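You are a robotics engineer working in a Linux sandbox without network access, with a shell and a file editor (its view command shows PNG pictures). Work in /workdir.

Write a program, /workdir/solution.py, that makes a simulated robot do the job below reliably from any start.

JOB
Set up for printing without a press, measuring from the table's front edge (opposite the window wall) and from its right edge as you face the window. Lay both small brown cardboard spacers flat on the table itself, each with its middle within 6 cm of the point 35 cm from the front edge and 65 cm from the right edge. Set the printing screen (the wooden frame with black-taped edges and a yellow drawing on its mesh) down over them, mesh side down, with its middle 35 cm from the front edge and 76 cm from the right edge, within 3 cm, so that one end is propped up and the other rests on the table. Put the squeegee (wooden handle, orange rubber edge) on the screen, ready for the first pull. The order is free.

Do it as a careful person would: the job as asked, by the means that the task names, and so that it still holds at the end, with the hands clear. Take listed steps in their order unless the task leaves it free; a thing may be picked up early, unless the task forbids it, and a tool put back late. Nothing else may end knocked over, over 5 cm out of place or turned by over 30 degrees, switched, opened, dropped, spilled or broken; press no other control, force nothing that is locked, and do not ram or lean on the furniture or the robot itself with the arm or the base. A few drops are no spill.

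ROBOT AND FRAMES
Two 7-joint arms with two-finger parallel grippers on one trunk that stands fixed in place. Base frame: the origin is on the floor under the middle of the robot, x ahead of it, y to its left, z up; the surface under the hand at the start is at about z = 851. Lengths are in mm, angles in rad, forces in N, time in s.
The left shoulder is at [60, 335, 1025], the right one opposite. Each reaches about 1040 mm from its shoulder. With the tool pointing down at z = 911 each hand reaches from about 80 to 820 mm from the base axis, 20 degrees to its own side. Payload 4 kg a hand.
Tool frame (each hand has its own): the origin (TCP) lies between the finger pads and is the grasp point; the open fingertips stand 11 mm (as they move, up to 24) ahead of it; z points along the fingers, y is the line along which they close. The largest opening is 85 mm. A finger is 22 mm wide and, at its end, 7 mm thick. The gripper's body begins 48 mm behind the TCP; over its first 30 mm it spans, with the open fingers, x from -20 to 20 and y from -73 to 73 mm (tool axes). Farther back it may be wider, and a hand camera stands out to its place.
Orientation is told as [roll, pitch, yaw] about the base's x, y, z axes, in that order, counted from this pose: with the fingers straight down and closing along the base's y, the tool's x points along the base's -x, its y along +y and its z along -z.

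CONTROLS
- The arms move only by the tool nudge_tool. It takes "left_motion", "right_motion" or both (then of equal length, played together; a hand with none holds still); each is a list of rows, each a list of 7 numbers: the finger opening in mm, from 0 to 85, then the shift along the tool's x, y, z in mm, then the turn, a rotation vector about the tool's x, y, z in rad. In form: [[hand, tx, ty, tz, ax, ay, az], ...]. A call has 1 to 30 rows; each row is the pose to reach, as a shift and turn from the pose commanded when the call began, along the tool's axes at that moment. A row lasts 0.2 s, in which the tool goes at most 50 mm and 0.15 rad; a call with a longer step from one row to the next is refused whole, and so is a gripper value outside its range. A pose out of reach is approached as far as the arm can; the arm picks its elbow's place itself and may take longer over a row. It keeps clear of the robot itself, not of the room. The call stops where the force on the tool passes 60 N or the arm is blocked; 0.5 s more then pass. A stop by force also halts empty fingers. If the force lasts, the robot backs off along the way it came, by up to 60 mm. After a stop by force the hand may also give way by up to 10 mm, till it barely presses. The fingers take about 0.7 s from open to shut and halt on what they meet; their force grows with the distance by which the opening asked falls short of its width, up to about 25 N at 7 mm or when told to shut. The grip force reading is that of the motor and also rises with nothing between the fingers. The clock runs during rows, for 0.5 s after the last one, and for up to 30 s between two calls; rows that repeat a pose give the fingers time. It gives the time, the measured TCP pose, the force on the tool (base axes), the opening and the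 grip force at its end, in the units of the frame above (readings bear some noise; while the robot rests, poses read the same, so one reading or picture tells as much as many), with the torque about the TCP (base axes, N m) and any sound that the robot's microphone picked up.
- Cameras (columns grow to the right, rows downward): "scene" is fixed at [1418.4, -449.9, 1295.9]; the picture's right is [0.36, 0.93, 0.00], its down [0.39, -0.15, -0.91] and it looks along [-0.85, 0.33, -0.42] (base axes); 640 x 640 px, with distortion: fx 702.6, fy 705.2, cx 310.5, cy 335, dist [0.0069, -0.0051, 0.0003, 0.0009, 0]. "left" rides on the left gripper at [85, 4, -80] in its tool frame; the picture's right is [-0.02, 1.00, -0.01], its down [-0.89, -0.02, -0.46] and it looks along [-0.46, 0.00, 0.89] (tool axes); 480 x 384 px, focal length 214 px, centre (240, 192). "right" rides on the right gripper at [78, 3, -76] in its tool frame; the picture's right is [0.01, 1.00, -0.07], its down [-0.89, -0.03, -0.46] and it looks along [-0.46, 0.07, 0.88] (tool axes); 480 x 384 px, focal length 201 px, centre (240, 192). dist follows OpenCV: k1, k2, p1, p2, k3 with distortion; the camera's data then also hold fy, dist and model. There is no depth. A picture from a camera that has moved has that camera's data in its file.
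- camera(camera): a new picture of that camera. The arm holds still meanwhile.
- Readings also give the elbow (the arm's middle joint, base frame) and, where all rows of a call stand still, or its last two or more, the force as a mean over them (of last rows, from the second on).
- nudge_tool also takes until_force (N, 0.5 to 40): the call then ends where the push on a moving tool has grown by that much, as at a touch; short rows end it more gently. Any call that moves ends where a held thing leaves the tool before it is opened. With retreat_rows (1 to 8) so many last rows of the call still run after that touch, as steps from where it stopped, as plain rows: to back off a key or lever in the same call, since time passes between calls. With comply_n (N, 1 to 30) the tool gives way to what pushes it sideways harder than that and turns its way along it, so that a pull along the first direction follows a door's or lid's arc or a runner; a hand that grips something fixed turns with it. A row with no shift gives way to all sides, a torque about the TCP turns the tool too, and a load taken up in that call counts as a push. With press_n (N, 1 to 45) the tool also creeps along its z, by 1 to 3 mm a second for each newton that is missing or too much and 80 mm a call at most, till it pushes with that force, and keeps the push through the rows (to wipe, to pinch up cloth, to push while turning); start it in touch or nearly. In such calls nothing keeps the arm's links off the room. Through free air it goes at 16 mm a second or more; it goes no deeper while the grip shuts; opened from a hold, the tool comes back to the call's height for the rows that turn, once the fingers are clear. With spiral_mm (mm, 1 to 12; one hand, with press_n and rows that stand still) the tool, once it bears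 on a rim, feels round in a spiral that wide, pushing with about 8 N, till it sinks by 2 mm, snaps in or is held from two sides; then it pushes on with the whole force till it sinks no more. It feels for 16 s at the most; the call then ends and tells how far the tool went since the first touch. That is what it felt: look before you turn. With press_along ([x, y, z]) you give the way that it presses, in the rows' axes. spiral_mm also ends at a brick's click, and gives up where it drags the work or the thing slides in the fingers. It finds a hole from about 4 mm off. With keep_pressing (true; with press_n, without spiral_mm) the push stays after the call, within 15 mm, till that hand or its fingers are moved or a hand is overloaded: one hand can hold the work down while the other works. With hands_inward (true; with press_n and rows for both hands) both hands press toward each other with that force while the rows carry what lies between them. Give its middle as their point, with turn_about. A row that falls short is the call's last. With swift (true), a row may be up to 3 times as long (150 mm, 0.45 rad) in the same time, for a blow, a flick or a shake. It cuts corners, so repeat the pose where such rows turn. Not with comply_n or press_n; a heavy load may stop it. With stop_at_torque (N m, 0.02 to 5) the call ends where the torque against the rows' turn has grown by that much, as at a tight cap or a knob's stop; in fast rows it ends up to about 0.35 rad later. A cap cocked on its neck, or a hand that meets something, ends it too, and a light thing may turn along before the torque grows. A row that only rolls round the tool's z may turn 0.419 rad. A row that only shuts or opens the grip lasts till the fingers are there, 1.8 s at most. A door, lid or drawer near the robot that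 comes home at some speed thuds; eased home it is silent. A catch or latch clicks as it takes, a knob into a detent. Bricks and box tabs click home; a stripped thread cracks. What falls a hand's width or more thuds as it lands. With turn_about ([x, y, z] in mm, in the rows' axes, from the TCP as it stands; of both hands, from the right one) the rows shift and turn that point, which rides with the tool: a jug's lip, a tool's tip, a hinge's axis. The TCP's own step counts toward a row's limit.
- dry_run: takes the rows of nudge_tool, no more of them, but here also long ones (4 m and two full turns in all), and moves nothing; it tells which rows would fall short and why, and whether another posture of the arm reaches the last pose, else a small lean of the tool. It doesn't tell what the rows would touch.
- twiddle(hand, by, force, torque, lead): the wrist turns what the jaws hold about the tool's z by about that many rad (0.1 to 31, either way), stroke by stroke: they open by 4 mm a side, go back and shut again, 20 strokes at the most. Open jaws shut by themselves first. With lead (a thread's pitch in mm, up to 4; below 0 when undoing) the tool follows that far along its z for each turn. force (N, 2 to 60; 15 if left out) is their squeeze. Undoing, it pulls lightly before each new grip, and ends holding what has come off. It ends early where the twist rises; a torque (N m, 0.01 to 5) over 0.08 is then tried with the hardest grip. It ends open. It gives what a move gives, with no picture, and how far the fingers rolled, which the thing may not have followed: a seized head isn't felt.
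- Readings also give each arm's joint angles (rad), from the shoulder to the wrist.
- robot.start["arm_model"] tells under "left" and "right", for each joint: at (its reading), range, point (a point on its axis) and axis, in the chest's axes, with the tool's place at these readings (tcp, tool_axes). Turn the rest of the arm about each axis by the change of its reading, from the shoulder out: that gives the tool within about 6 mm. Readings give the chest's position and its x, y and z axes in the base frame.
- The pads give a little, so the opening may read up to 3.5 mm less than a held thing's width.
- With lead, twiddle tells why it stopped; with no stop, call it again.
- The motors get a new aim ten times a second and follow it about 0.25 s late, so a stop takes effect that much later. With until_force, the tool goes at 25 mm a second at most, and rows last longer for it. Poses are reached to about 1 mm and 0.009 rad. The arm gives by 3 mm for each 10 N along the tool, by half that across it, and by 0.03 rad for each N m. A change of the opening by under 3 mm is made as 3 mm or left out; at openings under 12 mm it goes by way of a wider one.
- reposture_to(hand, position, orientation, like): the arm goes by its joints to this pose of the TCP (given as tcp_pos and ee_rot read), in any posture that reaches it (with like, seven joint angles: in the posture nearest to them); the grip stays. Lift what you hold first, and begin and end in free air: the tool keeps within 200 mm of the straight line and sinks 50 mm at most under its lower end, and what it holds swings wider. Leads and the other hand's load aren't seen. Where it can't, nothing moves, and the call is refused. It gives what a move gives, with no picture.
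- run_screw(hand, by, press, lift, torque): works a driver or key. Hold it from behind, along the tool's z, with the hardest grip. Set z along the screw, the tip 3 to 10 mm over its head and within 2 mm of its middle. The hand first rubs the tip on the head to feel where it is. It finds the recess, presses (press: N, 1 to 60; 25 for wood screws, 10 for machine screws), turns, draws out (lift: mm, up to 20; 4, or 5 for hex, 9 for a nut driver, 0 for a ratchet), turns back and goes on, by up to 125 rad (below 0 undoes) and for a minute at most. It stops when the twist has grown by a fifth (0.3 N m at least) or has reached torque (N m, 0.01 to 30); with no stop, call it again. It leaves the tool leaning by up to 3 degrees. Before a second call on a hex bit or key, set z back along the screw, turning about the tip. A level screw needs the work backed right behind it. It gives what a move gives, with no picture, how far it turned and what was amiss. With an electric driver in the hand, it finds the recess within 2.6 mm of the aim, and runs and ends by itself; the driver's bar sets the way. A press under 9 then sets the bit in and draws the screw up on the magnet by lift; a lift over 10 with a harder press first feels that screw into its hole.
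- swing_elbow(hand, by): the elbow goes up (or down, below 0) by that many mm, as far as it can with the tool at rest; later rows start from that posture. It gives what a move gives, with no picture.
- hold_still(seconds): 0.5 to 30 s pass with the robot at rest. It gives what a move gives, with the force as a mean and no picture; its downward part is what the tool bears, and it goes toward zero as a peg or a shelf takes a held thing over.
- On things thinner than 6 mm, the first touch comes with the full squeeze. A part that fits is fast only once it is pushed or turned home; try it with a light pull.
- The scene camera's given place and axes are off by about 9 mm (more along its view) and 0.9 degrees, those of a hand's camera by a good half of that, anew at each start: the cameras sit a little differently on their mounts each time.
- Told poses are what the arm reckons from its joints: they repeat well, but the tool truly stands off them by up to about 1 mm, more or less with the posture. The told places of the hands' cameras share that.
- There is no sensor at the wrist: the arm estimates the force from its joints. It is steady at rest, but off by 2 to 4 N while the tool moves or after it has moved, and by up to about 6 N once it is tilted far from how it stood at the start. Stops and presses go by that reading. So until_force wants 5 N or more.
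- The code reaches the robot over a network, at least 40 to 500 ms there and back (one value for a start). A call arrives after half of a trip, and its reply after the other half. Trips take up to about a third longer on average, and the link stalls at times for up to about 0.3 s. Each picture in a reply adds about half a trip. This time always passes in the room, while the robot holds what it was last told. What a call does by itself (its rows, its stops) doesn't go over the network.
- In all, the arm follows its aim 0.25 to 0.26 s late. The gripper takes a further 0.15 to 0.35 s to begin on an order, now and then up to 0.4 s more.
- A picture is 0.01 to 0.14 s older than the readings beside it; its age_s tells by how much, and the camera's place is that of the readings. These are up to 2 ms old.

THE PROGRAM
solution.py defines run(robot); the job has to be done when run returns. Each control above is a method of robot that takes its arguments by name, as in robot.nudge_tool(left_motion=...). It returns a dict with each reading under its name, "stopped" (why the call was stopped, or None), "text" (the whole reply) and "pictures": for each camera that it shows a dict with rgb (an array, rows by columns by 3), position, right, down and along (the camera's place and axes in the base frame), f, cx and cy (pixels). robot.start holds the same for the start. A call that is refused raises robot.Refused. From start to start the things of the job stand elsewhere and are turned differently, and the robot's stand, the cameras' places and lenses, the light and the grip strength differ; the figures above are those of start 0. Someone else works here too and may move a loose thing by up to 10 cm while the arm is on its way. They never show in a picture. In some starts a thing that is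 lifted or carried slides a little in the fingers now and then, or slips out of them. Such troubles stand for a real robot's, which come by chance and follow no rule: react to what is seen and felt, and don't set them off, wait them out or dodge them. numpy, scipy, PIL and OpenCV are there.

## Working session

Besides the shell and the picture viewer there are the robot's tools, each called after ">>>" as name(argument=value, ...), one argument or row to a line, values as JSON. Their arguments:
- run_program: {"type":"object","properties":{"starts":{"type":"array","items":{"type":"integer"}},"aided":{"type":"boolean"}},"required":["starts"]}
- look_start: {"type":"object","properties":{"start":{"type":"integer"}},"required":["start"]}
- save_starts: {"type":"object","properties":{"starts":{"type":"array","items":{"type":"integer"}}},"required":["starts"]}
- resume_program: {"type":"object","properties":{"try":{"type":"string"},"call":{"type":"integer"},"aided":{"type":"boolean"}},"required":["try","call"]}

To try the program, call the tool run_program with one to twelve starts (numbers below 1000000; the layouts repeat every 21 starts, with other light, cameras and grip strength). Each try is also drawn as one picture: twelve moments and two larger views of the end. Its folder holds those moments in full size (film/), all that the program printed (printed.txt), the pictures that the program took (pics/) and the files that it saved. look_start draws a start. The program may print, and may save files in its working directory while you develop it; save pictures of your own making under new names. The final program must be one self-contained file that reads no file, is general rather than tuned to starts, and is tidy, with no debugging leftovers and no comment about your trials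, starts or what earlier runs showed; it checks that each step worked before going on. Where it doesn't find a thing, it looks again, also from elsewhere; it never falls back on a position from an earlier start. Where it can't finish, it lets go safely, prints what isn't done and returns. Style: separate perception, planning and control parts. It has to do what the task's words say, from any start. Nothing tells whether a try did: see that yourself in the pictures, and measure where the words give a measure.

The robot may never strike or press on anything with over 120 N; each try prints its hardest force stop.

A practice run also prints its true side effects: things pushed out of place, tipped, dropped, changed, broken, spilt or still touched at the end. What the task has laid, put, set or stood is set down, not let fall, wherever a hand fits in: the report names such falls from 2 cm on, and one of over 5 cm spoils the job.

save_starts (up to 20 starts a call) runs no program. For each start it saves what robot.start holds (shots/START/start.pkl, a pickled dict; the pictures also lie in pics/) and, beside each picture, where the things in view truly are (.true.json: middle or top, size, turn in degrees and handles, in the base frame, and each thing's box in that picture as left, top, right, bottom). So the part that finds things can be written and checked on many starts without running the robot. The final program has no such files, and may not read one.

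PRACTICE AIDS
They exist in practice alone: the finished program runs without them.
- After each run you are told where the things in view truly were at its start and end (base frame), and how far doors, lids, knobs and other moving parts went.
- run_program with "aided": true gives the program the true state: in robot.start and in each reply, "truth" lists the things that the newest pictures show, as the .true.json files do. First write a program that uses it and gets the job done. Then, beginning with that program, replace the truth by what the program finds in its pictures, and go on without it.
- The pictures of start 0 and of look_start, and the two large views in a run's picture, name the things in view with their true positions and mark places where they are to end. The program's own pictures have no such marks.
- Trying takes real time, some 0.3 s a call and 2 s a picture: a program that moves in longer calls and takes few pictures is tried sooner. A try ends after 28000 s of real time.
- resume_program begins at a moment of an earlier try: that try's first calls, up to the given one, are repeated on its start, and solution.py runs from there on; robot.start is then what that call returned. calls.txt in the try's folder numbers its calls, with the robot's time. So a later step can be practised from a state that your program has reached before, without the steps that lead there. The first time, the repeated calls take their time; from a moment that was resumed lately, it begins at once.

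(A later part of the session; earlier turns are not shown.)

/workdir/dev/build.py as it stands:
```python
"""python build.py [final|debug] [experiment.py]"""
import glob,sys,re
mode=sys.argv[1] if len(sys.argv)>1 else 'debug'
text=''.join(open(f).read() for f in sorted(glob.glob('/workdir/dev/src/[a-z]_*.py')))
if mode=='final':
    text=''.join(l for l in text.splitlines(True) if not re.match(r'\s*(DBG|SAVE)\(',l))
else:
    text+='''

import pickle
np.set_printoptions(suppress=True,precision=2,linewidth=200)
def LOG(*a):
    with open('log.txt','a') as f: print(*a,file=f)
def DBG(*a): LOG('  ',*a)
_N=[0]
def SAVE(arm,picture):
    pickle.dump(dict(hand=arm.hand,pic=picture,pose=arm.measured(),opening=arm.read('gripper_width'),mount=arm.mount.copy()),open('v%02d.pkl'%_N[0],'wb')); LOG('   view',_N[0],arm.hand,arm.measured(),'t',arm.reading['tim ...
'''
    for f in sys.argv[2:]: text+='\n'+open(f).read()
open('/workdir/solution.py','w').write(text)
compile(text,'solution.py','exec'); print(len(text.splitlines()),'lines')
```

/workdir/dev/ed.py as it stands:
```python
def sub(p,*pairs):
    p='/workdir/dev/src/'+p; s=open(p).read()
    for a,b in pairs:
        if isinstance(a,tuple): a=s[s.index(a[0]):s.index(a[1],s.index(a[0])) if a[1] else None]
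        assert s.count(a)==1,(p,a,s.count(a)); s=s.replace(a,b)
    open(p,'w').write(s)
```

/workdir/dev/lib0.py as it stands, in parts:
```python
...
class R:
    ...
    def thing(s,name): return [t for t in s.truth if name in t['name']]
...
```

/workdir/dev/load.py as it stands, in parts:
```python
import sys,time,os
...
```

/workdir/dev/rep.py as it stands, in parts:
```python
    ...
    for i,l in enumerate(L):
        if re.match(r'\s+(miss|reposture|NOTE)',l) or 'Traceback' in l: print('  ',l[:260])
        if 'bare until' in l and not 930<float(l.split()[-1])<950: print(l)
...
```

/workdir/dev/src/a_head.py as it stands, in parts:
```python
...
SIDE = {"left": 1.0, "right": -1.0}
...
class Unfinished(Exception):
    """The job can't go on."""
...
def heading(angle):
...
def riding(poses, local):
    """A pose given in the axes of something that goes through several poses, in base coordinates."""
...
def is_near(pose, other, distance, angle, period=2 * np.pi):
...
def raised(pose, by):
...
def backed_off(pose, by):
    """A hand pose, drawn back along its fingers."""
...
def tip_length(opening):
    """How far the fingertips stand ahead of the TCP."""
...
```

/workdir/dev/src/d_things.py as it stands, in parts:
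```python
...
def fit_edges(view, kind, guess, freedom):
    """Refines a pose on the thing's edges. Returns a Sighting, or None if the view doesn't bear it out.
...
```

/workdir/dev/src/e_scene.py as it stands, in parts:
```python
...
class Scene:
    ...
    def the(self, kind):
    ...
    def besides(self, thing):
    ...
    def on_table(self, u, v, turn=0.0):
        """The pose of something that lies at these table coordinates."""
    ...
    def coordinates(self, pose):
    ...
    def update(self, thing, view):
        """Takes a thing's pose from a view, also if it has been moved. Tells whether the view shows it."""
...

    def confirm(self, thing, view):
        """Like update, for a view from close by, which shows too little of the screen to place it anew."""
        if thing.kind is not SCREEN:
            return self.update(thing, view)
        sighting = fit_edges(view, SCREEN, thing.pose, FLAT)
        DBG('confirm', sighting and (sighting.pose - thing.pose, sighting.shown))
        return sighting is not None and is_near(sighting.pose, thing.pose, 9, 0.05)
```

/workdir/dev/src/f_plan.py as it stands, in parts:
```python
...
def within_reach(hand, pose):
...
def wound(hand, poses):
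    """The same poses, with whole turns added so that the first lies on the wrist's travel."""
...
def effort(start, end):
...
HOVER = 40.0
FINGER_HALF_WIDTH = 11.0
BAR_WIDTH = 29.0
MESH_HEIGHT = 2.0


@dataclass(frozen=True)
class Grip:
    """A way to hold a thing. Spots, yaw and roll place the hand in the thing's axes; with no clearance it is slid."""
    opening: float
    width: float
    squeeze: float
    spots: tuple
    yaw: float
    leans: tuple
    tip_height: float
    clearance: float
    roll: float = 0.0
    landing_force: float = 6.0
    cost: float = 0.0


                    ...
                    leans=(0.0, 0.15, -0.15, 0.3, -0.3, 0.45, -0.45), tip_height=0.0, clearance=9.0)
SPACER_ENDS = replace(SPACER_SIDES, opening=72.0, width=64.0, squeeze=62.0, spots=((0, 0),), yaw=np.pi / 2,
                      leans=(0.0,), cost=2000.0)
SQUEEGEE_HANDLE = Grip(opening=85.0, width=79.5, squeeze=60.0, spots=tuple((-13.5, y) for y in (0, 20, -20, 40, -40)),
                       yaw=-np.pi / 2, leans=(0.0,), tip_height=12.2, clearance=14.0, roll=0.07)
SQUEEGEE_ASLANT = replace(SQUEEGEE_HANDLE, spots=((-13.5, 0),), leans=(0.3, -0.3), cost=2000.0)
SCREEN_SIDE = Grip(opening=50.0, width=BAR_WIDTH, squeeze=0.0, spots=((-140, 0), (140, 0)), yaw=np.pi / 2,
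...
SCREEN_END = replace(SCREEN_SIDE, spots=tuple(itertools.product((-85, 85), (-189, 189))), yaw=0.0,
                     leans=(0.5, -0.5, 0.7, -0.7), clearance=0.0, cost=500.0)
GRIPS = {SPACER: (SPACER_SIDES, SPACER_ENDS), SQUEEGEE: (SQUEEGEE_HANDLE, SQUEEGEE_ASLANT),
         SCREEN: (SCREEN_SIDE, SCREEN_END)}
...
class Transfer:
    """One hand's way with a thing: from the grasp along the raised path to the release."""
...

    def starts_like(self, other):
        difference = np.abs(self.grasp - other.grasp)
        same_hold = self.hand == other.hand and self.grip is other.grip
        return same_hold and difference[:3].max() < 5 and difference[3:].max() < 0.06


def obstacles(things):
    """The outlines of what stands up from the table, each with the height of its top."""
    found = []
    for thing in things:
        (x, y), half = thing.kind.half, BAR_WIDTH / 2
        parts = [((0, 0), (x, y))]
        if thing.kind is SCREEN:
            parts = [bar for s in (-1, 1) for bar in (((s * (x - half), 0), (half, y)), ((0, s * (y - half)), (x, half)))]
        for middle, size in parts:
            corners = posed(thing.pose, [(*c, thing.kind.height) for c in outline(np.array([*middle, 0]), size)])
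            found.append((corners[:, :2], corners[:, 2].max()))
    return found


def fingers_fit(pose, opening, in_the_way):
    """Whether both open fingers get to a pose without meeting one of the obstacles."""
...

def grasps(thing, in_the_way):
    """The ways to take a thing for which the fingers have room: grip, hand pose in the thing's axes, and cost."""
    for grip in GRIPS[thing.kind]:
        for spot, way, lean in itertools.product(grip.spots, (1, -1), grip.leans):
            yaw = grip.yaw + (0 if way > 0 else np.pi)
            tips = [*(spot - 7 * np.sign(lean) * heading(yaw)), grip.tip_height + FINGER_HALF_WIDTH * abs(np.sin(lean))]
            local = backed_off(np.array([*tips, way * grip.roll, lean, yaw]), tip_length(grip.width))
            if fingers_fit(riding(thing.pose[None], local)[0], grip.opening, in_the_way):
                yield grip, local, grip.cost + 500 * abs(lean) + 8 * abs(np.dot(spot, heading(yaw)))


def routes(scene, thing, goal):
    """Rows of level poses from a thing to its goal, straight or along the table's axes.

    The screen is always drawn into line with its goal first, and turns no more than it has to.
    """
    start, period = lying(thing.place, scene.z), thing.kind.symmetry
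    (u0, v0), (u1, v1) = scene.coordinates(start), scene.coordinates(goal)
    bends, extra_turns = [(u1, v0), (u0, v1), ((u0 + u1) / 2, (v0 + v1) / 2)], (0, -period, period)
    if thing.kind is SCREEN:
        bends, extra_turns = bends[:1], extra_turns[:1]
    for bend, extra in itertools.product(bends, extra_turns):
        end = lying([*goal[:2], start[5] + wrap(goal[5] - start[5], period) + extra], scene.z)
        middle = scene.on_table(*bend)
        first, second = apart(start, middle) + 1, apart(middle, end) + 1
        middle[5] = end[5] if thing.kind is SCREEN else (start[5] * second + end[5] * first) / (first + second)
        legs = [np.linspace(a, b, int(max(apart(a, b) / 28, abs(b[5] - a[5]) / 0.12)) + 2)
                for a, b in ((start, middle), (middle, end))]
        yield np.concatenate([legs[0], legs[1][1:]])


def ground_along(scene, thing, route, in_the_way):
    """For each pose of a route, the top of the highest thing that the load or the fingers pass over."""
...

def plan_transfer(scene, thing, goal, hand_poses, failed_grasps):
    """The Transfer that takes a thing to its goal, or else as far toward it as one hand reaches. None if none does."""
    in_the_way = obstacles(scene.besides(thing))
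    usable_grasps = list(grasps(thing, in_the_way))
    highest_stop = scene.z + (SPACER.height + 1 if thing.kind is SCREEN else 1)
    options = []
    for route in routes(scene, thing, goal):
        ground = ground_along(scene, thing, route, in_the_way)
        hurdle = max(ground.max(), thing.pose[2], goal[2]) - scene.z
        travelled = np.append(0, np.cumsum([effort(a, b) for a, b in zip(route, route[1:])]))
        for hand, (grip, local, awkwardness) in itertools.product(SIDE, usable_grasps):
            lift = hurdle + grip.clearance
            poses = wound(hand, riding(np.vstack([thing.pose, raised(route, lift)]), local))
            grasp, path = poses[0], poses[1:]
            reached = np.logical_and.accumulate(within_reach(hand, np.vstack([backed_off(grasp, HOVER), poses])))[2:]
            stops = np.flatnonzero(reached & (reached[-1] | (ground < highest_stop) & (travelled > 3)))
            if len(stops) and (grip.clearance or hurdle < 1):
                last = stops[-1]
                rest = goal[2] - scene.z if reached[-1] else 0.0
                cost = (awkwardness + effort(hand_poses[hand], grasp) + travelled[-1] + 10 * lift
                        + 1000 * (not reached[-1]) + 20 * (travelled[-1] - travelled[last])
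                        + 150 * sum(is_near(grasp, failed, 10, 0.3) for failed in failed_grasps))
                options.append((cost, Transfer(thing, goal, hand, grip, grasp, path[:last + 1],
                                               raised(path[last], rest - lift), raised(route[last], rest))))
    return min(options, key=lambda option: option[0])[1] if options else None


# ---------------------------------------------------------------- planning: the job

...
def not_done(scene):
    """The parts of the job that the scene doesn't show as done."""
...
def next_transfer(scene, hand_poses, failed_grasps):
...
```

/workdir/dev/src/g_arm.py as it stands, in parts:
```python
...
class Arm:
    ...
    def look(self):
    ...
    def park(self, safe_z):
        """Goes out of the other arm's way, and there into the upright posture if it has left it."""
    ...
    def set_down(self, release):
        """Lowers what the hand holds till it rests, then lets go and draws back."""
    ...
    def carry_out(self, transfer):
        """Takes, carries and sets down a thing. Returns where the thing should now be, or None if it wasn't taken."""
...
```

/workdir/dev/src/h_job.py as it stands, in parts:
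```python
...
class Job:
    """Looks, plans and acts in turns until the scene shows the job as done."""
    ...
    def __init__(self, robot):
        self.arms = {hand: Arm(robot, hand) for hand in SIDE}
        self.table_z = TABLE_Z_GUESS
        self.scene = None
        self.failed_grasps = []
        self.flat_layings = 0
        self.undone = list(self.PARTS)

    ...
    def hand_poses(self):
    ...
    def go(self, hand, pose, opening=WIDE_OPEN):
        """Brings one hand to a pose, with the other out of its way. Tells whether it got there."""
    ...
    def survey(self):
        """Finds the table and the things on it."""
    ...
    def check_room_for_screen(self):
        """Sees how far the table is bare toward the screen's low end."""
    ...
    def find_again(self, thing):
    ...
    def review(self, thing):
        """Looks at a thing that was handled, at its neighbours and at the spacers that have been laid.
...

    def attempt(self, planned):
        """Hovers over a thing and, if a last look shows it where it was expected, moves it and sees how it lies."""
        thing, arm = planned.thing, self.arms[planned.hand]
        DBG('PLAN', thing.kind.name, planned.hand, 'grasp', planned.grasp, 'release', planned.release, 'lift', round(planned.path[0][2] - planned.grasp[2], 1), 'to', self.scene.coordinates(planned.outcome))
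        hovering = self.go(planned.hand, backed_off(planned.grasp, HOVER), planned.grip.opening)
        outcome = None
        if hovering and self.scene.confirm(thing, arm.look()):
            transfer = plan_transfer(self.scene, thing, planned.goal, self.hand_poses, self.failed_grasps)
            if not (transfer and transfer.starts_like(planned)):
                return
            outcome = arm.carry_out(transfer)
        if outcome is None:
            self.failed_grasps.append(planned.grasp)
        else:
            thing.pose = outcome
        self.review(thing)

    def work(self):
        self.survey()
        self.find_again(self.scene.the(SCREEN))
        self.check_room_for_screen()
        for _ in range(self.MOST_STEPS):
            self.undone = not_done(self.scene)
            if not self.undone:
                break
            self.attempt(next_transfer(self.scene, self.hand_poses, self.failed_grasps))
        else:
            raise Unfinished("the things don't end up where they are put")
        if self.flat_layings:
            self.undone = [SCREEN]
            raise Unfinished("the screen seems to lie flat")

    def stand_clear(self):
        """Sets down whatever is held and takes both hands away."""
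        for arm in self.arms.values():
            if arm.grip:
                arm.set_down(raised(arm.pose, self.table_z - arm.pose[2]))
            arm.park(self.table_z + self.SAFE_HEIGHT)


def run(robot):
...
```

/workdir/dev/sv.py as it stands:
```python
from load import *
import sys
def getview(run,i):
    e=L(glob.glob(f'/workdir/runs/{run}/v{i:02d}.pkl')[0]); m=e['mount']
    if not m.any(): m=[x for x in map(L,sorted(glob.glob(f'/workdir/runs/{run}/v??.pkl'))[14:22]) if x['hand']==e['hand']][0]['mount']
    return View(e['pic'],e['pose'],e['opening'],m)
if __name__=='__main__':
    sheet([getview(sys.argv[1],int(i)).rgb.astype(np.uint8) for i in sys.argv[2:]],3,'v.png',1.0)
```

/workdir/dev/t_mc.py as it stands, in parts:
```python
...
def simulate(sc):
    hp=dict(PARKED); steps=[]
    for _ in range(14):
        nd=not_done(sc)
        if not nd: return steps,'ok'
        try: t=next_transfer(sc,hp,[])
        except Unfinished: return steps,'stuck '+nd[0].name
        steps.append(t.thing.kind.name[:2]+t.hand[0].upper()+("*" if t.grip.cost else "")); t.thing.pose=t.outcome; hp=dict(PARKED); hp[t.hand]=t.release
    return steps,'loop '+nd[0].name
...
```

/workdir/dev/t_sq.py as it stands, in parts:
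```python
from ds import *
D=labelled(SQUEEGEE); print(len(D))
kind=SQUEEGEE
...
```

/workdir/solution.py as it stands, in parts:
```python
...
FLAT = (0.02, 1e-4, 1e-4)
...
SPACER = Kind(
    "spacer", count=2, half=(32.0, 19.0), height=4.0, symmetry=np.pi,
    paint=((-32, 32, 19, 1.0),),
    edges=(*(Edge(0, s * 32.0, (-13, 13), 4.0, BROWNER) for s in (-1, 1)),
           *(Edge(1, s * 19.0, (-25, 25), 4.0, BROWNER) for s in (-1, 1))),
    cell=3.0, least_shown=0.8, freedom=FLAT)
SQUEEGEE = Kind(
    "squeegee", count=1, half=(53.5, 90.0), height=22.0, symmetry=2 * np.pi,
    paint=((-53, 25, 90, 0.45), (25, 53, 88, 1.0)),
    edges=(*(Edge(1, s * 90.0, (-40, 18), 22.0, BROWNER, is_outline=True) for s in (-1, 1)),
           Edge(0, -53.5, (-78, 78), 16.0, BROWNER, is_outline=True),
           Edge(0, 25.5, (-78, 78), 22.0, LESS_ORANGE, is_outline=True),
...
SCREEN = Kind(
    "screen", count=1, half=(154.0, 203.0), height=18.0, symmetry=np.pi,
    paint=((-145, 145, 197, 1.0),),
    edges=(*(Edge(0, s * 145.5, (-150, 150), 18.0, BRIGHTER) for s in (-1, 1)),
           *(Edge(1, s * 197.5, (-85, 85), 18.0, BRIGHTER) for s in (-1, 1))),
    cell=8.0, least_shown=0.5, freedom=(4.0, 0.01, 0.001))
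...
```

```bash
cd /workdir/dev; python - <<'E'
from ed import sub
sub('f_plan.py',
('    landing_force: float = 6.0\n    cost: float = 0.0\n','    landing_force: float = 6.0\n'),
('''spots=((0, 0),), yaw=np.pi / 2,
                      leans=(0.0,), cost=2000.0)''','spots=((0, 0),), yaw=np.pi / 2, leans=(0.0,))'),
(', leans=(0.3, -0.3), cost=2000.0)',', leans=(0.3, -0.3))'),
('clearance=0.0, cost=500.0)\n','clearance=0.0)\n\n# The second grip serves where the first has no room or no reach.\n'),
(('def grasps(','def routes'),'''def grasps(thing, grip, in_the_way):
    """Hand poses in the thing's axes for which the fingers have room, each with a cost."""
    for spot, way, lean in itertools.product(grip.spots, (1, -1), grip.leans):
        yaw = grip.yaw + (0 if way > 0 else np.pi)
        tips = [*(spot - 7 * np.sign(lean) * heading(yaw)), grip.tip_height + FINGER_HALF_WIDTH * abs(np.sin(lean))]
        local = backed_off(np.array([*tips, way * grip.roll, lean, yaw]), tip_length(grip.width))
        if fingers_fit(riding(thing.pose[None], local)[0], grip.opening, in_the_way):
            yield local, 500 * abs(lean) + 8 * abs(np.dot(spot, heading(yaw)))


'''),
(('def plan_transfer','# ---------------------------------------------------------------- planning: the job'),'''def transfers(scene, thing, goal, grip):
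    """Transfers that take a thing to its goal, or else as far toward it as one hand reaches, each with a cost."""
    in_the_way = obstacles(scene.besides(thing))
    usable_grasps = list(grasps(thing, grip, in_the_way))
    highest_stop = scene.z + (SPACER.height + 1 if thing.kind is SCREEN else 1)
    for route in routes(scene, thing, goal):
        ground = ground_along(scene, thing, route, in_the_way)
        hurdle = max(ground.max(), thing.pose[2], goal[2]) - scene.z
        lift = hurdle + grip.clearance
        travelled = np.append(0, np.cumsum([effort(a, b) for a, b in zip(route, route[1:])]))
        for hand, (local, awkwardness) in itertools.product(SIDE, usable_grasps):
            poses = wound(hand, riding(np.vstack([thing.pose, raised(route, lift)]), local))
            grasp, path = poses[0], poses[1:]
            reached = np.logical_and.accumulate(within_reach(hand, np.vstack([backed_off(grasp, HOVER), poses])))[2:]
            stops = np.flatnonzero(reached & (reached[-1] | (ground < highest_stop) & (travelled > 3)))
            if len(stops) and (grip.clearance or hurdle < 1):
                last = stops[-1]
                rest = goal[2] - scene.z if reached[-1] else 0.0
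                shortfall = 1000 * (not reached[-1]) + 20 * (travelled[-1] - travelled[last])
                release, outcome = raised(path[last], rest - lift), raised(route[last], rest)
                yield (Transfer(thing, goal, hand, grip, grasp, path[:last + 1], release, outcome),
                       awkwardness + travelled[-1] + 10 * lift + shortfall)


def plan_transfer(scene, thing, goal, hand_poses, failed_grasps):
    """The best Transfer for the hands as they stand, or None. Grasps that have failed are avoided."""
    def whole_cost(option):
        transfer, cost = option
        failures = sum(is_near(transfer.grasp, failed, 10, 0.3) for failed in failed_grasps)
        return cost + effort(hand_poses[transfer.hand], transfer.grasp) + 150 * failures

    for grip in GRIPS[thing.kind]:
        if options := list(transfers(scene, thing, goal, grip)):
            return min(options, key=whole_cost)[0]
    return None


'''))
E
sed -i 's/if t.grip.cost else/if t.grip is not GRIPS[t.thing.kind][0] else/' t_mc.py
(OMP_NUM_THREADS=1 timeout 570 python t_mc.py 0 400 6 > o_a.txt 2>&1 &  OMP_NUM_THREADS=1 timeout 570 python t_mc.py 40 400 5 > o_b.txt 2>&1; wait); cat o_a.txt; grep -v "sc[LR]\*" o_b.txt
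cat > e7.py <<'E'
# force the second grips for the first move of each kind
_ALL=dict(GRIPS)
def _work(self):
    self.survey(); self.find_again(self.scene.the(SCREEN)); self.check_room_for_screen()
    sc=self.scene
    GRIPS[SPACER]=_ALL[SPACER][::-1]; GRIPS[SQUEEGEE]=_ALL[SQUEEGEE][::-1]
    for lean,du in ((0.7,60),(0.5,50)):
        GRIPS[SCREEN]=(replace(SCREEN_END,leans=(lean,-lean)),)
        s=sc.the(SCREEN); u,v=sc.coordinates(s.pose)
        t=plan_transfer(sc,s,sc.on_table(u-du,v,s.pose[5]-sc.table[2]),self.hand_poses,[])
        self.attempt(t)
    GRIPS[SCREEN]=_ALL[SCREEN]
    for _ in range(12):
        self.undone = not_done(self.scene)
        if not self.undone: break
        self.attempt(next_transfer(self.scene, self.hand_poses, self.failed_grasps))
Job.work=_work
E
python build.py debug e7.py
```

```text
69 ok spL spL* sqR scR sqL [ 309.75 -544.17    0.02] [('sc', 778, -216), ('sq', 482, -236), ('sp', 489, -106), ('sp', 495, 176)]
249 ok spL spL sqR scR* scR sqL [ 409.12 -516.31    0.11] [('sc', 890, -137), ('sq', 505, -372), ('sp', 509, 117), ('sp', 476, -10)]
269 ok spL spL* sqR scR sqL [ 267.5  -494.44   -0.05] [('sc', 716, -193), ('sq', 426, -167), ('sp', 503, -25), ('sp', 508, 139)]
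315 ok spL spL sqR scR* scR sqL [ 372.07 -465.45    0.07] [('sc', 883, -117), ('sq', 530, -251), ('sp', 449, 303), ('sp', 445, 391)]
333 ok spL spL sqR scR* scR sqL [ 384.12 -479.27    0.1 ] [('sc', 882, -120), ('sq', 496, -125), ('sp', 445, 322), ('sp', 505, 192)]
349 ok spL* spL sqR scR sqL [ 285.23 -553.19   -0.03] [('sc', 791, -276), ('sq', 480, -450), ('sp', 531, 223), ('sp', 487, 197)]
363 ok spL spL sqR scR* scR sqL [ 395.75 -471.04    0.11] [('sc', 888, -130), ('sq', 567, -158), ('sp', 510, 211), ('sp', 446, 380)]
370 ok spL spL sqR* scL sqL [ 368.5  -439.38    0.08] [('sc', 777, -137), ('sq', 556, -172), ('sp', 527, 191), ('sp', 458, 17)]
[(('ok', 4), 14), (('ok', 5), 369), (('ok', 6), 16), (('ok', 7), 1)]
13 ok spL spL* sqR scR sqL [ 440.1  -512.67    0.14] [('sc', 781, -99), ('sq', 501, -128), ('sp', 478, 299), ('sp', 542, -45)]
31 ok spL spL* sqL scR sqL sqL [ 294.14 -503.49    0.15] [('sc', 764, -194), ('sq', 397, -48), ('sp', 306, 108), ('sp', 330, 50)]
142 ok spL spR sqL* scR sqL [ 118.79 -569.31   -0.18] [('sc', 705, -315), ('sq', 262, -390), ('sp', 434, 180), ('sp', 421, -192)]
316 ok spL* spL sqR scR sqL [ 319.89 -547.21    0.19] [('sc', 649, -136), ('sq', 443, -409), ('sp', 309, 295), ('sp', 359, 312)]
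318 ok spL sqR spL* scR scL sqL [ 445.71 -525.81    0.18] [('sc', 853, -140), ('sq', 538, -169), ('sp', 488, 228), ('sp', 588, -82)]
325 ok spL* spL sqR scR sqL [ 266.42 -541.9    -0.01] [('sc', 688, -305), ('sq', 402, -333), ('sp', 483, -109), ('sp', 381, 154)]
347 ok spL spL scR sqR sqR sqL* [ 268.48 -580.16   -0.08] [('sc', 853, -280), ('sq', 371, -402), ('sp', 559, -4), ('sp', 595, 249)]
[(('ok', 4), 10), (('ok', 5), 337), (('ok', 6), 45), (('ok', 7), 6), (('stuck screen', 0), 2)]
1346 lines
```

>>> run_program(
  starts=[16,18],
)

```text
start 16: the program ran to its end; ended at 406 s after 166 calls; force stops 0; side effects: none; picture: runs/015_start16/film.png
truly, at the start (base frame, mm): cardboard spacer middle [452.0, -65.0, 855.0], turned -39.0 degrees; work table middle [1002.0, 107.0, 428.0], turned -97.0 degrees; cardboard spacer middle [502.0, 29.0, 855.0], turned -150.0 degrees; printing screen middle [797.0, -367.0, 862.0], turned -84.0 degrees; squeegee middle [403.0, -345.0, 864.0], turned -163.0 degrees
truly, at the end (base frame, mm): cardboard spacer middle [637.0, 37.0, 855.0], turned -97.0 degrees; work table middle [1002.0, 107.0, 428.0], turned -97.0 degrees; cardboard spacer middle [713.0, 26.0, 855.0], turned -97.0 degrees; printing screen middle [690.0, -350.0, 862.0], turned -85.0 degrees; squeegee middle [403.0, -345.0, 864.0], turned -163.0 degrees; release paper middle [765.0, 469.0, 862.0], its own corners [[693.0, 630.0, 867.0], [671.0, 328.0, 896.0], [837.0, 309.0, 865.0], [860.0, 610.0, 890.0]], 100% lying open
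truly, parts that move: pressure roller turns from 0 (shut) to 360 (open) degrees: 0 at the start, 0 to 0 on the way, 0 at the end
Done: the screen is propped on both spacers, with the squeegee on it.

start 18: the program ran to its end; ended at 322 s after 128 calls; force stops 0; side effects: none; picture: runs/015_start18/film.png
truly, at the start (base frame, mm): cardboard spacer middle [503.0, -36.0, 855.0], turned -19.0 degrees; work table middle [1002.0, 286.0, 428.0], turned -88.0 degrees; cardboard spacer middle [456.0, 111.0, 855.0], turned -91.0 degrees; printing screen middle [880.0, -189.0, 862.0], turned -76.0 degrees; squeegee middle [460.0, -330.0, 864.0], turned 170.0 degrees
truly, at the end (base frame, mm): cardboard spacer middle [653.0, 159.0, 855.0], turned -88.0 degrees; work table middle [1002.0, 286.0, 428.0], turned -88.0 degrees; cardboard spacer middle [731.0, 161.0, 855.0], turned -88.0 degrees; printing screen middle [772.0, -187.0, 862.0], turned -76.0 degrees; squeegee middle [460.0, -330.0, 864.0], turned 170.0 degrees; release paper middle [714.0, 609.0, 862.0], its own corners [[619.0, 757.0, 866.0], [642.0, 455.0, 896.0], [809.0, 461.0, 865.0], [786.0, 762.0, 890.0]], 100% lying open
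truly, parts that move: pressure roller turns from 0 (shut) to 360 (open) degrees: 0 at the start, 0 to 0 on the way, 0 at the end
Done: the screen is propped on both spacers, with the squeegee on it.
```

```bash
cd /workdir/dev; python build.py debug; python rep.py 015 | cut -c1-200 | grep -v reposture | head -30; grep -m1 -A14 "PLAN squeegee" ../runs/015_start18/log.txt | cut -c1-220; grep -A3 "take depth" ../runs/015_start18/log.txt | head -24 | cut -c1-200
```

```text
1328 lines
== 015_start16 views 41 plans scR scR spL spL spL spL spL sqR sqR sqR sqR sqR sqR sqR | Done: the screen is propped on both spacers, with the squeegee on it.
      miss left [688.3   29.25 880.07   0.     0.     1.35] [0.1  0.55 0.03 0.   0.   0.  ] stopped in row 9 (left hand): the held thing left the tool; the comman [0.2, 1.3, -1.4] [] 
   moved    update spacer uv [357.3  649.38] by [-5.38 -0.53  0.   -0.   -0.   -0.03] z 0.0 [ -0.    -0.   -14.52] show
   depth    take depth [ 0.25  0.09 -4.79 -0.    0.    0.  ]
   depth    take depth [ 0.43 -0.83 -4.49 -0.    0.    0.  ]
      miss left [637.14  35.48 880.07   0.     0.     1.45] [-47.14 -25.68  -1.57   0.01   0.     0.26] stopped in row 8 (left hand): the held thing left the tool; the comman [-0.5, 1.0, -1.1] [] 
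   moved    update spacer uv [240.8  600.23] by [-28.56 -15.25   0.    -0.    -0.     0.18] z 0.0 [-0.   -0.   18.22] s
== 015_start18 views 36 plans scL scR spL spL spL sqR sqR sqR sqR sqR sqR sqR sqR sqR | Done: the screen is propped on both spacers, with the squeegee on it.
   moved    update spacer uv [166.25 391.19] by [ 11.95 -67.46   0.     0.     0.     0.01] z 0.0 [ 0.    0.   72.58] s
   PLAN squeegee right grasp [ 461.32 -345.32  880.48   -0.07    0.3    -3.32] release [412.16 -20.05 880.48  -0.07   0.3   -4.68] lift 14.0 to [ 80. 480.]
   view 27 right [ 449.6  -346.9   918.8    -0.07    0.3    -3.32] t 292.4
   free fit 0.4 [-0.87 -0.28]
   update squeegee uv [105.28 165.43] by [-0.34  0.25 -0.   -0.   -0.    0.  ] z -0.0 [-0.   -0.   80.04] shown 0.79
   PLAN squeegee right grasp [ 454.99 -344.    880.48   -0.07   -0.3    -3.32] release [411.99 -13.9  880.48  -0.07  -0.3   -4.68] lift 14.0 to [ 80. 480.]
   view 28 right [ 466.3  -349.8   919.     -0.07   -0.3    -3.32] t 295.5
   free fit 0.5 [ 0.01 -0.56]
   update squeegee uv [106.08 164.87] by [ 0.81 -0.54  0.    0.   -0.   -0.  ] z 0.0 [ 0.   -0.   79.91] shown 0.84
   PLAN squeegee right grasp [ 461.83 -345.61  880.48   -0.07    0.3    -3.32] release [412.16 -20.05 880.48  -0.07   0.3   -4.68] lift 14.0 to [ 80. 480.]
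   view 29 right [ 449.4  -346.8   918.6    -0.07    0.3    -3.31] t 298.4
   free fit 0.3 [-0.77 -0.39]
   update squeegee uv [105.15 165.57] by [-0.94  0.68 -0.   -0.    0.    0.  ] z -0.0 [-0.   -0.   80.01] shown 0.8
   PLAN squeegee right grasp [ 454.85 -343.86  880.48   -0.07   -0.3    -3.32] release [411.99 -13.9  880.48  -0.07  -0.3   -4.68] lift 14.0 to [ 80. 480.]
   view 30 right [ 466.1  -348.9   918.2    -0.07   -0.3    -3.32] t 301.4
   free fit 0.6 [ 0.02 -0.67]
   take depth [ 0.04  0.05 -0.03 -0.   -0.    0.  ]
   width 28.8 22.7 [-0.9, 0.2, 2.7]
   set down [ 0.   -0.01 -0.02 -0.   -0.   -0.  ]
   view 18 right [ 729.2  -211.5  1142.9     0.      0.3    -2.89] t 183.8
--
   take depth [ 0.   -0.02 -0.21  0.    0.    0.  ]
   width 28.8 22.6 [-2.6, 1.3, 1.3]
   set down [ 0.09 -0.01 -0.07 -0.   -0.   -0.  ]
   view 20 right [ 681.9  -210.5  1144.5     0.      0.29   -2.89] t 209.1
--
   take depth [ 0.86  0.6  -1.43  0.    0.   -0.  ]
   width 64.0 17.3 [-0.8, 1.5, 4.6]
   set down [ 0.03  0.06 -1.16  0.    0.    0.  ]
   view 22 left [728.6 235.3 953.7  -0.    0.3   1.6] t 243.3
--
   take depth [ 0.    0.24 -0.97 -0.    0.   -0.  ]
   width 64.0 17.5 [-1.5, 1.1, 3.4]
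   set down [ 0.14 -0.48  1.57  0.    0.   -0.  ]
   view 25 left [650.8  233.2  953.9    0.     0.3    1.59] t 279.0
```

```bash
cd /workdir/dev; python - <<'E'
from ed import sub
sub('f_plan.py',
(('''
    def starts_like''','''

def obstacles'''),''),
('''    return None


# ---------------------------------------------------------------- planning: the job''','''    return None


def adjusted(scene, planned):
    """A planned Transfer fitted to the latest look, or None if the hand would have to start from elsewhere."""
    options = [(transfer, cost) for transfer, cost in transfers(scene, planned.thing, planned.goal, planned.grip)
               if transfer.hand == planned.hand and (np.abs(transfer.grasp - planned.grasp) < SAME_GRASP).all()]
    return min(options, key=lambda option: option[1])[0] if options else None


# ---------------------------------------------------------------- planning: the job'''),
('MESH_HEIGHT = 2.0\n','MESH_HEIGHT = 2.0\nSAME_GRASP = (5.0, 5.0, 5.0, 0.06, 0.06, 0.06)\n'))
sub('h_job.py',('''            transfer = plan_transfer(self.scene, thing, planned.goal, self.hand_poses, self.failed_grasps)
            if not (transfer and transfer.starts_like(planned)):
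''','''            transfer = adjusted(self.scene, planned)
            if transfer is None:
'''))
E
cat > e7.py <<'E'
GRIPS[SQUEEGEE]=GRIPS[SQUEEGEE][::-1]
E
python build.py debug e7.py
```

```text
1333 lines
```

>>> run_program(
  starts=[16,1],
)

```text
start 16: the program ran to its end; ended at 543 s after 211 calls; force stops 0; side effects: none; picture: runs/016_start16/film.png
truly, at the start (base frame, mm): cardboard spacer middle [452.0, -65.0, 855.0], turned -39.0 degrees; work table middle [1002.0, 107.0, 428.0], turned -97.0 degrees; cardboard spacer middle [502.0, 29.0, 855.0], turned -150.0 degrees; printing screen middle [797.0, -367.0, 862.0], turned -84.0 degrees; squeegee middle [403.0, -345.0, 864.0], turned -163.0 degrees
truly, at the end (base frame, mm): work table middle [1002.0, 107.0, 428.0], turned -97.0 degrees; printing screen middle [688.0, 119.0, 865.0], turned -97.0 degrees; squeegee middle [688.0, 183.0, 868.0], turned -1.0 degrees; long tape strip middle [718.0, 475.0, 861.0], its own corners [[706.0, 616.0, 864.0], [685.0, 342.0, 887.0], [732.0, 336.0, 878.0], [754.0, 611.0, 867.0]], 100% lying open; release paper middle [765.0, 469.0, 862.0], its own corners [[693.0, 630.0, 867.0], [671.0, 328.0, 896.0], [837.0, 309.0, 865.0], [860.0, 610.0, 890.0]], 100% lying open
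truly, parts that move: pressure roller turns from 0 (shut) to 360 (open) degrees: 0 at the start, 0 to 0 on the way, 0 at the end
Done: the screen is propped on both spacers, with the squeegee on it.

start 1: the program ran to its end; ended at 380 s after 147 calls; force stops 0; side effects: none; picture: runs/016_start1/film.png
truly, at the start (base frame, mm): cardboard spacer middle [429.0, 101.0, 849.0], turned 115.0 degrees; work table middle [910.0, 323.0, 422.0], turned -89.0 degrees; cardboard spacer middle [428.0, 328.0, 849.0], turned -122.0 degrees; printing screen middle [757.0, -157.0, 856.0], turned -76.0 degrees; squeegee middle [459.0, -244.0, 858.0], turned -176.0 degrees; short tape strip middle [635.0, 583.0, 852.0], its own corners [[624.0, 638.0, 849.0], [622.0, 530.0, 863.0], [646.0, 529.0, 860.0], [648.0, 637.0, 849.0]], 100% lying open; long tape strip middle [575.0, 647.0, 855.0], its own corners [[543.0, 784.0, 858.0], [562.0, 510.0, 880.0], [609.0, 511.0, 871.0], [591.0, 786.0, 861.0]], 100% lying open; short tape strip middle [677.0, 584.0, 850.0], its own corners [[655.0, 636.0, 849.0], [676.0, 529.0, 858.0], [699.0, 533.0, 854.0], [679.0, 640.0, 849.0]], 100% lying open; release paper middle [622.0, 648.0, 856.0], its own corners [[528.0, 796.0, 860.0], [550.0, 494.0, 890.0], [717.0, 499.0, 859.0], [696.0, 801.0, 884.0]], 100% lying open
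truly, at the end (base frame, mm): work table middle [910.0, 323.0, 422.0], turned -89.0 degrees; printing screen middle [597.0, 292.0, 859.0], turned -88.0 degrees; squeegee middle [594.0, 361.0, 862.0], turned 1.0 degrees; long tape strip middle [576.0, 647.0, 855.0], its own corners [[541.0, 784.0, 858.0], [564.0, 510.0, 881.0], [611.0, 512.0, 872.0], [589.0, 787.0, 861.0]], 100% lying open; short tape strip middle [636.0, 584.0, 852.0], its own corners [[625.0, 639.0, 849.0], [624.0, 531.0, 863.0], [648.0, 530.0, 860.0], [649.0, 639.0, 849.0]], 100% lying open; release paper middle [623.0, 649.0, 856.0], its own corners [[526.0, 796.0, 861.0], [553.0, 495.0, 891.0], [719.0, 501.0, 859.0], [694.0, 803.0, 884.0]], 100% lying open; short tape strip middle [678.0, 586.0, 850.0], its own corners [[655.0, 637.0, 849.0], [677.0, 530.0, 858.0], [701.0, 535.0, 854.0], [679.0, 642.0, 849.0]], 100% lying open; short tape strip middle [627.0, 718.0, 851.0], its own corners [[606.0, 770.0, 859.0], [624.0, 662.0, 849.0], [647.0, 666.0, 849.0], [629.0, 773.0, 862.0]], 100% lying open; short tape strip middle [668.0, 720.0, 854.0], its own corners [[656.0, 773.0, 865.0], [657.0, 665.0, 848.0], [681.0, 665.0, 848.0], [679.0, 772.0, 869.0]], 100% lying open
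truly, parts that move: pressure roller turns from 0 (shut) to 360 (open) degrees: 0 at the start, 0 to 0 on the way, 0 at the end
Done: the screen is propped on both spacers, with the squeegee on it.
```

```bash
cd /workdir/dev; python build.py debug; sed -i "s/print('  ',l\[:260\])/print('  ',re.sub(r'stopped in row (\\\\d+) \\\\(\\\\w+ hand\\\\): (.{28}).*?\\\\[',r'r\\\\1 \\\\2 [',re.sub(' +',' ',l))[:200])/" rep.py; python rep.py 016 | cut -c1-200 | grep -v reposture | head -40; grep -h "^   width" ../runs/016_start*/log.txt | cut -c1-22 | tr '\n' ';'
```

```text
1331 lines
== 016_start1 views 37 plans spL spL sqL scR sqL sqL sqL sqL | Done: the screen is propped on both spacers, with the squeegee on it.
   NOTHING in    view 28 left [349.3   13.9  912.9    0.07  -0.3    1.59] t 302.2
   NOTHING in    view 30 left [349.2   13.7  913.2    0.07  -0.3    1.59] t 316.2
   NOTHING in    view 32 left [349.4   13.1  912.6    0.07  -0.3    1.59] t 330.2
== 016_start16 views 58 plans spL spL spL spL spL sqR scR sqL sqL sqL sqL sqL sqL sqL sqL sqL sqL sqL | Done: the screen is propped on both spacers, with the squeegee on it.
   moved    update spacer uv [213.11 491.42] by [ 69.34 -45.87   0.    -0.    -0.    -0.03] z 0.0 [-0.   -0.   49.94] s
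    miss left [637.14 35.37 885.3 0. 0. 3.02] [ -86.84 -109.17 -0.2 0.01 -0. 0.74] r3 the held thing left the tool [-0.5, 0.2, 1.8] [] 
   moved    update spacer uv [220.14 505.11] by [-20.84 -23.69   0.    -0.    -0.     0.19] z 0.0 [-0.   -0.   46.42] s
    miss left [637.14 35.37 885.3 0. 0. 3.02] [-20.24 -24.37 0.4 -0. 0. 0.18] r7 the held thing left the tool [-0.5, 1.4, -1.1] [] 
   moved    update spacer uv [275.06 593.26] by [-22.29 -27.62   0.    -0.    -0.     0.21] z 0.0 [-0.   -0.   15.35] s
    NOTE early touch [ 0.54 0.31 4.57 0. 0. -0. ] r7 the force on the tool change [0.6, -1.3, -3.5]
   early    set down [ 0.19  0.01  5.68 -0.   -0.   -0.  ]
    NOTE early touch [ 0.33 0.11 9. 0.01 0. -0. ] r10 the force on the tool change [-0.5, -0.9, -0.9]
   early    set down [1.02 0.27 9.47 0.01 0.   0.  ]
   NOTHING in    view 35 left [405.3  -98.4  918.6    0.07   0.3    1.43] t 376.8
   NOTHING in    view 37 left [405.3  -97.7  919.2    0.07   0.3    1.43] t 387.8
   NOTHING in    view 39 left [405.1  -97.9  918.4    0.07   0.3    1.43] t 398.8
   NOTHING in    view 41 left [404.4  -98.3  919.     0.07   0.3    1.43] t 410.0
   NOTHING in    view 43 left [405.5  -97.6  919.5    0.07   0.29   1.43] t 421.1
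   NOTHING in    view 45 left [404.9  -97.7  919.3    0.07   0.3    1.43] t 432.1
   NOTHING in    view 47 left [405.   -98.2  918.8    0.07   0.3    1.43] t 443.2
   NOTHING in    view 49 left [404.7  -98.7  919.7    0.07   0.3    1.43] t 454.3
   NOTHING in    view 51 left [404.7  -97.8  918.6   -0.07  -0.3    4.57] t 467.2
   NOTHING in    view 53 left [404.6  -97.8  919.     0.07   0.3    1.43] t 480.2
    NOTE early touch [ 0.4 0.22 4.37 -0. -0. -0. ] r16 the force on the tool change [-0.2, 0.7, -0.3]
   early    set down [ 0.43 -0.25  4.93 -0.   -0.   -0.  ]
   width 38.0 18.1 [-2;   width 38.0 17.8 [-2;   width 79.6 23.6 [-1;   width 28.8 23.5 [0.;   width 79.6 23.7 [-1;   width 37.9 18.3 [-0;   width 37.9 18.8 [0.;   width 37.9 18.0 [1.;   width 37.9 18.8 [-0;   width 79.7 40.2 [0.;   width 28.8 41.4 [2.;   width 79.7 40.9 [1.;
```

```bash
cd /workdir/dev; sed -i "s/D=labelled(SQUEEGEE)/D=labelled(SQUEEGEE,sys.argv[1])/" t_sq.py; python t_sq.py 016 | cut -c1-130 | sed -n '1,8p;14,20p'; python sv.py 016_start16 35 51 55
```

```text
34
start1 28 False None 16/13 s13.7 m 1.2 |        -         | 16/16 s28.2 m-0.7 | 16/12 s 5.9 m 0.0 | 13/13 s26.1 m-0.2
start1 30 False None 16/12 s14.4 m 1.2 |        -         | 16/16 s30.0 m-0.6 | 16/14 s 6.7 m-0.0 | 13/13 s28.8 m-0.2
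start1 32 False None 16/13 s13.8 m 0.5 |        -         | 16/16 s29.8 m-0.7 | 16/13 s 6.2 m 0.0 | 11/11 s28.5 m-0.1
start16 29 True 0.71        -         | 16/14 s 9.9 m-0.1 | 16/16 s20.2 m-0.7 | 16/15 s 6.9 m 0.4 | 12/12 s23.5 m 0.5
start16 35 False None  0/ 0 s 0.0 m 0.0 | 16/16 s29.5 m 0.2 | 12/12 s33.9 m-0.4 | 15/14 s 3.3 m 0.3 |  8/ 8 s33.2 m 0.2
start16 37 False None  0/ 0 s 0.0 m 0.0 | 16/16 s29.8 m 0.2 | 13/13 s34.4 m-0.3 | 16/15 s 3.5 m 0.2 |  9/ 9 s33.7 m 0.2
start16 39 False None  0/ 0 s 0.0 m 0.0 | 16/16 s29.8 m 0.1 | 12/12 s34.3 m-0.2 | 16/15 s 3.4 m 0.5 |  8/ 8 s34.6 m 0.4
start16 51 False None  0/ 0 s 0.0 m 0.0 | 16/14 s16.5 m 0.6 | 16/16 s31.1 m-1.1 | 16/15 s11.2 m-0.1 | 10/10 s35.4 m 0.1
start16 53 False None  0/ 0 s 0.0 m 0.0 | 16/16 s31.3 m-0.1 | 12/12 s36.3 m-0.4 | 16/13 s 3.5 m 0.2 |  9/ 9 s35.3 m 0.3
start16 55 True 0.7  0/ 0 s 0.0 m 0.0 | 16/15 s17.6 m-0.1 | 16/16 s32.2 m-0.6 | 16/15 s11.0 m 0.3 | 11/11 s36.4 m 0.4
```

View /workdir/dev/v.png

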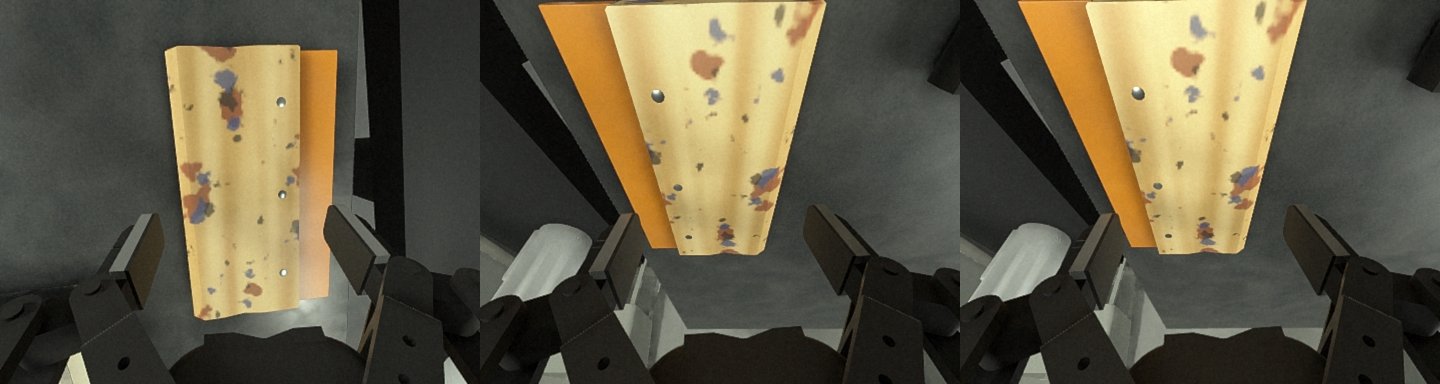

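```bash
cd /workdir/dev; python - <<'E'
from ed import sub
sub('e_scene.py',
(('    def confirm(',''),'''    def confirm(self, thing, view):
        """Like update, for a view from close by: where it shows too little to place a thing anew, a few edges will do."""
        if thing.kind is not SCREEN and self.update(thing, view):
            return True
        sighting = fit_edges(view, thing.kind, thing.pose, FLAT)
        DBG('confirm', thing.kind.name, sighting and (sighting.pose - thing.pose, sighting.shown))
        return sighting is not None and is_near(sighting.pose, thing.pose, thing.kind.cell + 1, 0.05)
'''))
sub('h_job.py',
(('    def attempt(',''),'''    def attempt(self, planned):
        """Hovers over a thing and, if a last look shows it where it was expected, moves it and sees how it lies.

        An unclear last look holds it up only until a look from above has shown that the thing hasn't stirred.
        """
        thing, arm = planned.thing, self.arms[planned.hand]
        expected, outcome = thing.pose, None
        DBG('PLAN', thing.kind.name, planned.hand, 'grasp', planned.grasp, 'release', planned.release, 'lift', round(planned.path[0][2] - planned.grasp[2], 1), 'to', self.scene.coordinates(planned.outcome))
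        hovering = self.go(planned.hand, backed_off(planned.grasp, HOVER), planned.grip.opening)
        if hovering and (self.scene.confirm(thing, arm.look()) or thing is self.unstirred):
            transfer = adjusted(self.scene, planned)
            if transfer is None:
                return
            outcome = arm.carry_out(transfer)
        if outcome is None:
            self.failed_grasps.append(planned.grasp)
        else:
            thing.pose = outcome
        self.review(thing)
        self.unstirred = thing if is_near(thing.pose, expected, 4, 0.1, thing.kind.symmetry) else None

    def work(self):
        self.survey()
        self.find_again(self.scene.the(SCREEN))
        self.check_room_for_screen()
        for step in itertools.count():
            self.undone = not_done(self.scene)
            if not self.undone:
                break
            if step == self.MOST_STEPS:
                raise Unfinished("the things don't end up where they are put")
            self.attempt(next_transfer(self.scene, self.hand_poses, self.failed_grasps))
        if self.flat_layings:
            self.undone = [SCREEN]
            raise Unfinished("the screen seems to lie flat")

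    def stand_clear(self):
        """Sets down whatever is held and takes both hands away."""
        for arm in self.arms.values():
            with contextlib.suppress(arm.robot.Refused):
                if arm.grip:
                    arm.set_down(raised(arm.pose, self.table_z + tip_length(arm.grip.width) - arm.pose[2]))
                arm.park(self.table_z + self.SAFE_HEIGHT)


def run(robot):
    job = Job(robot)
    try:
        job.work()
        print("Done: the screen is propped on both spacers, with the squeegee on it.")
    except (Unfinished, robot.Refused) as trouble:
        print(f"Stopped: {trouble}. Not done: {', '.join(Job.PARTS[kind] for kind in job.undone)}.")
    finally:
        job.stand_clear()
'''),
('        self.failed_grasps = []\n','        self.failed_grasps = []\n        self.unstirred = None\n'))
E
python build.py debug
```

```text
1337 lines
```

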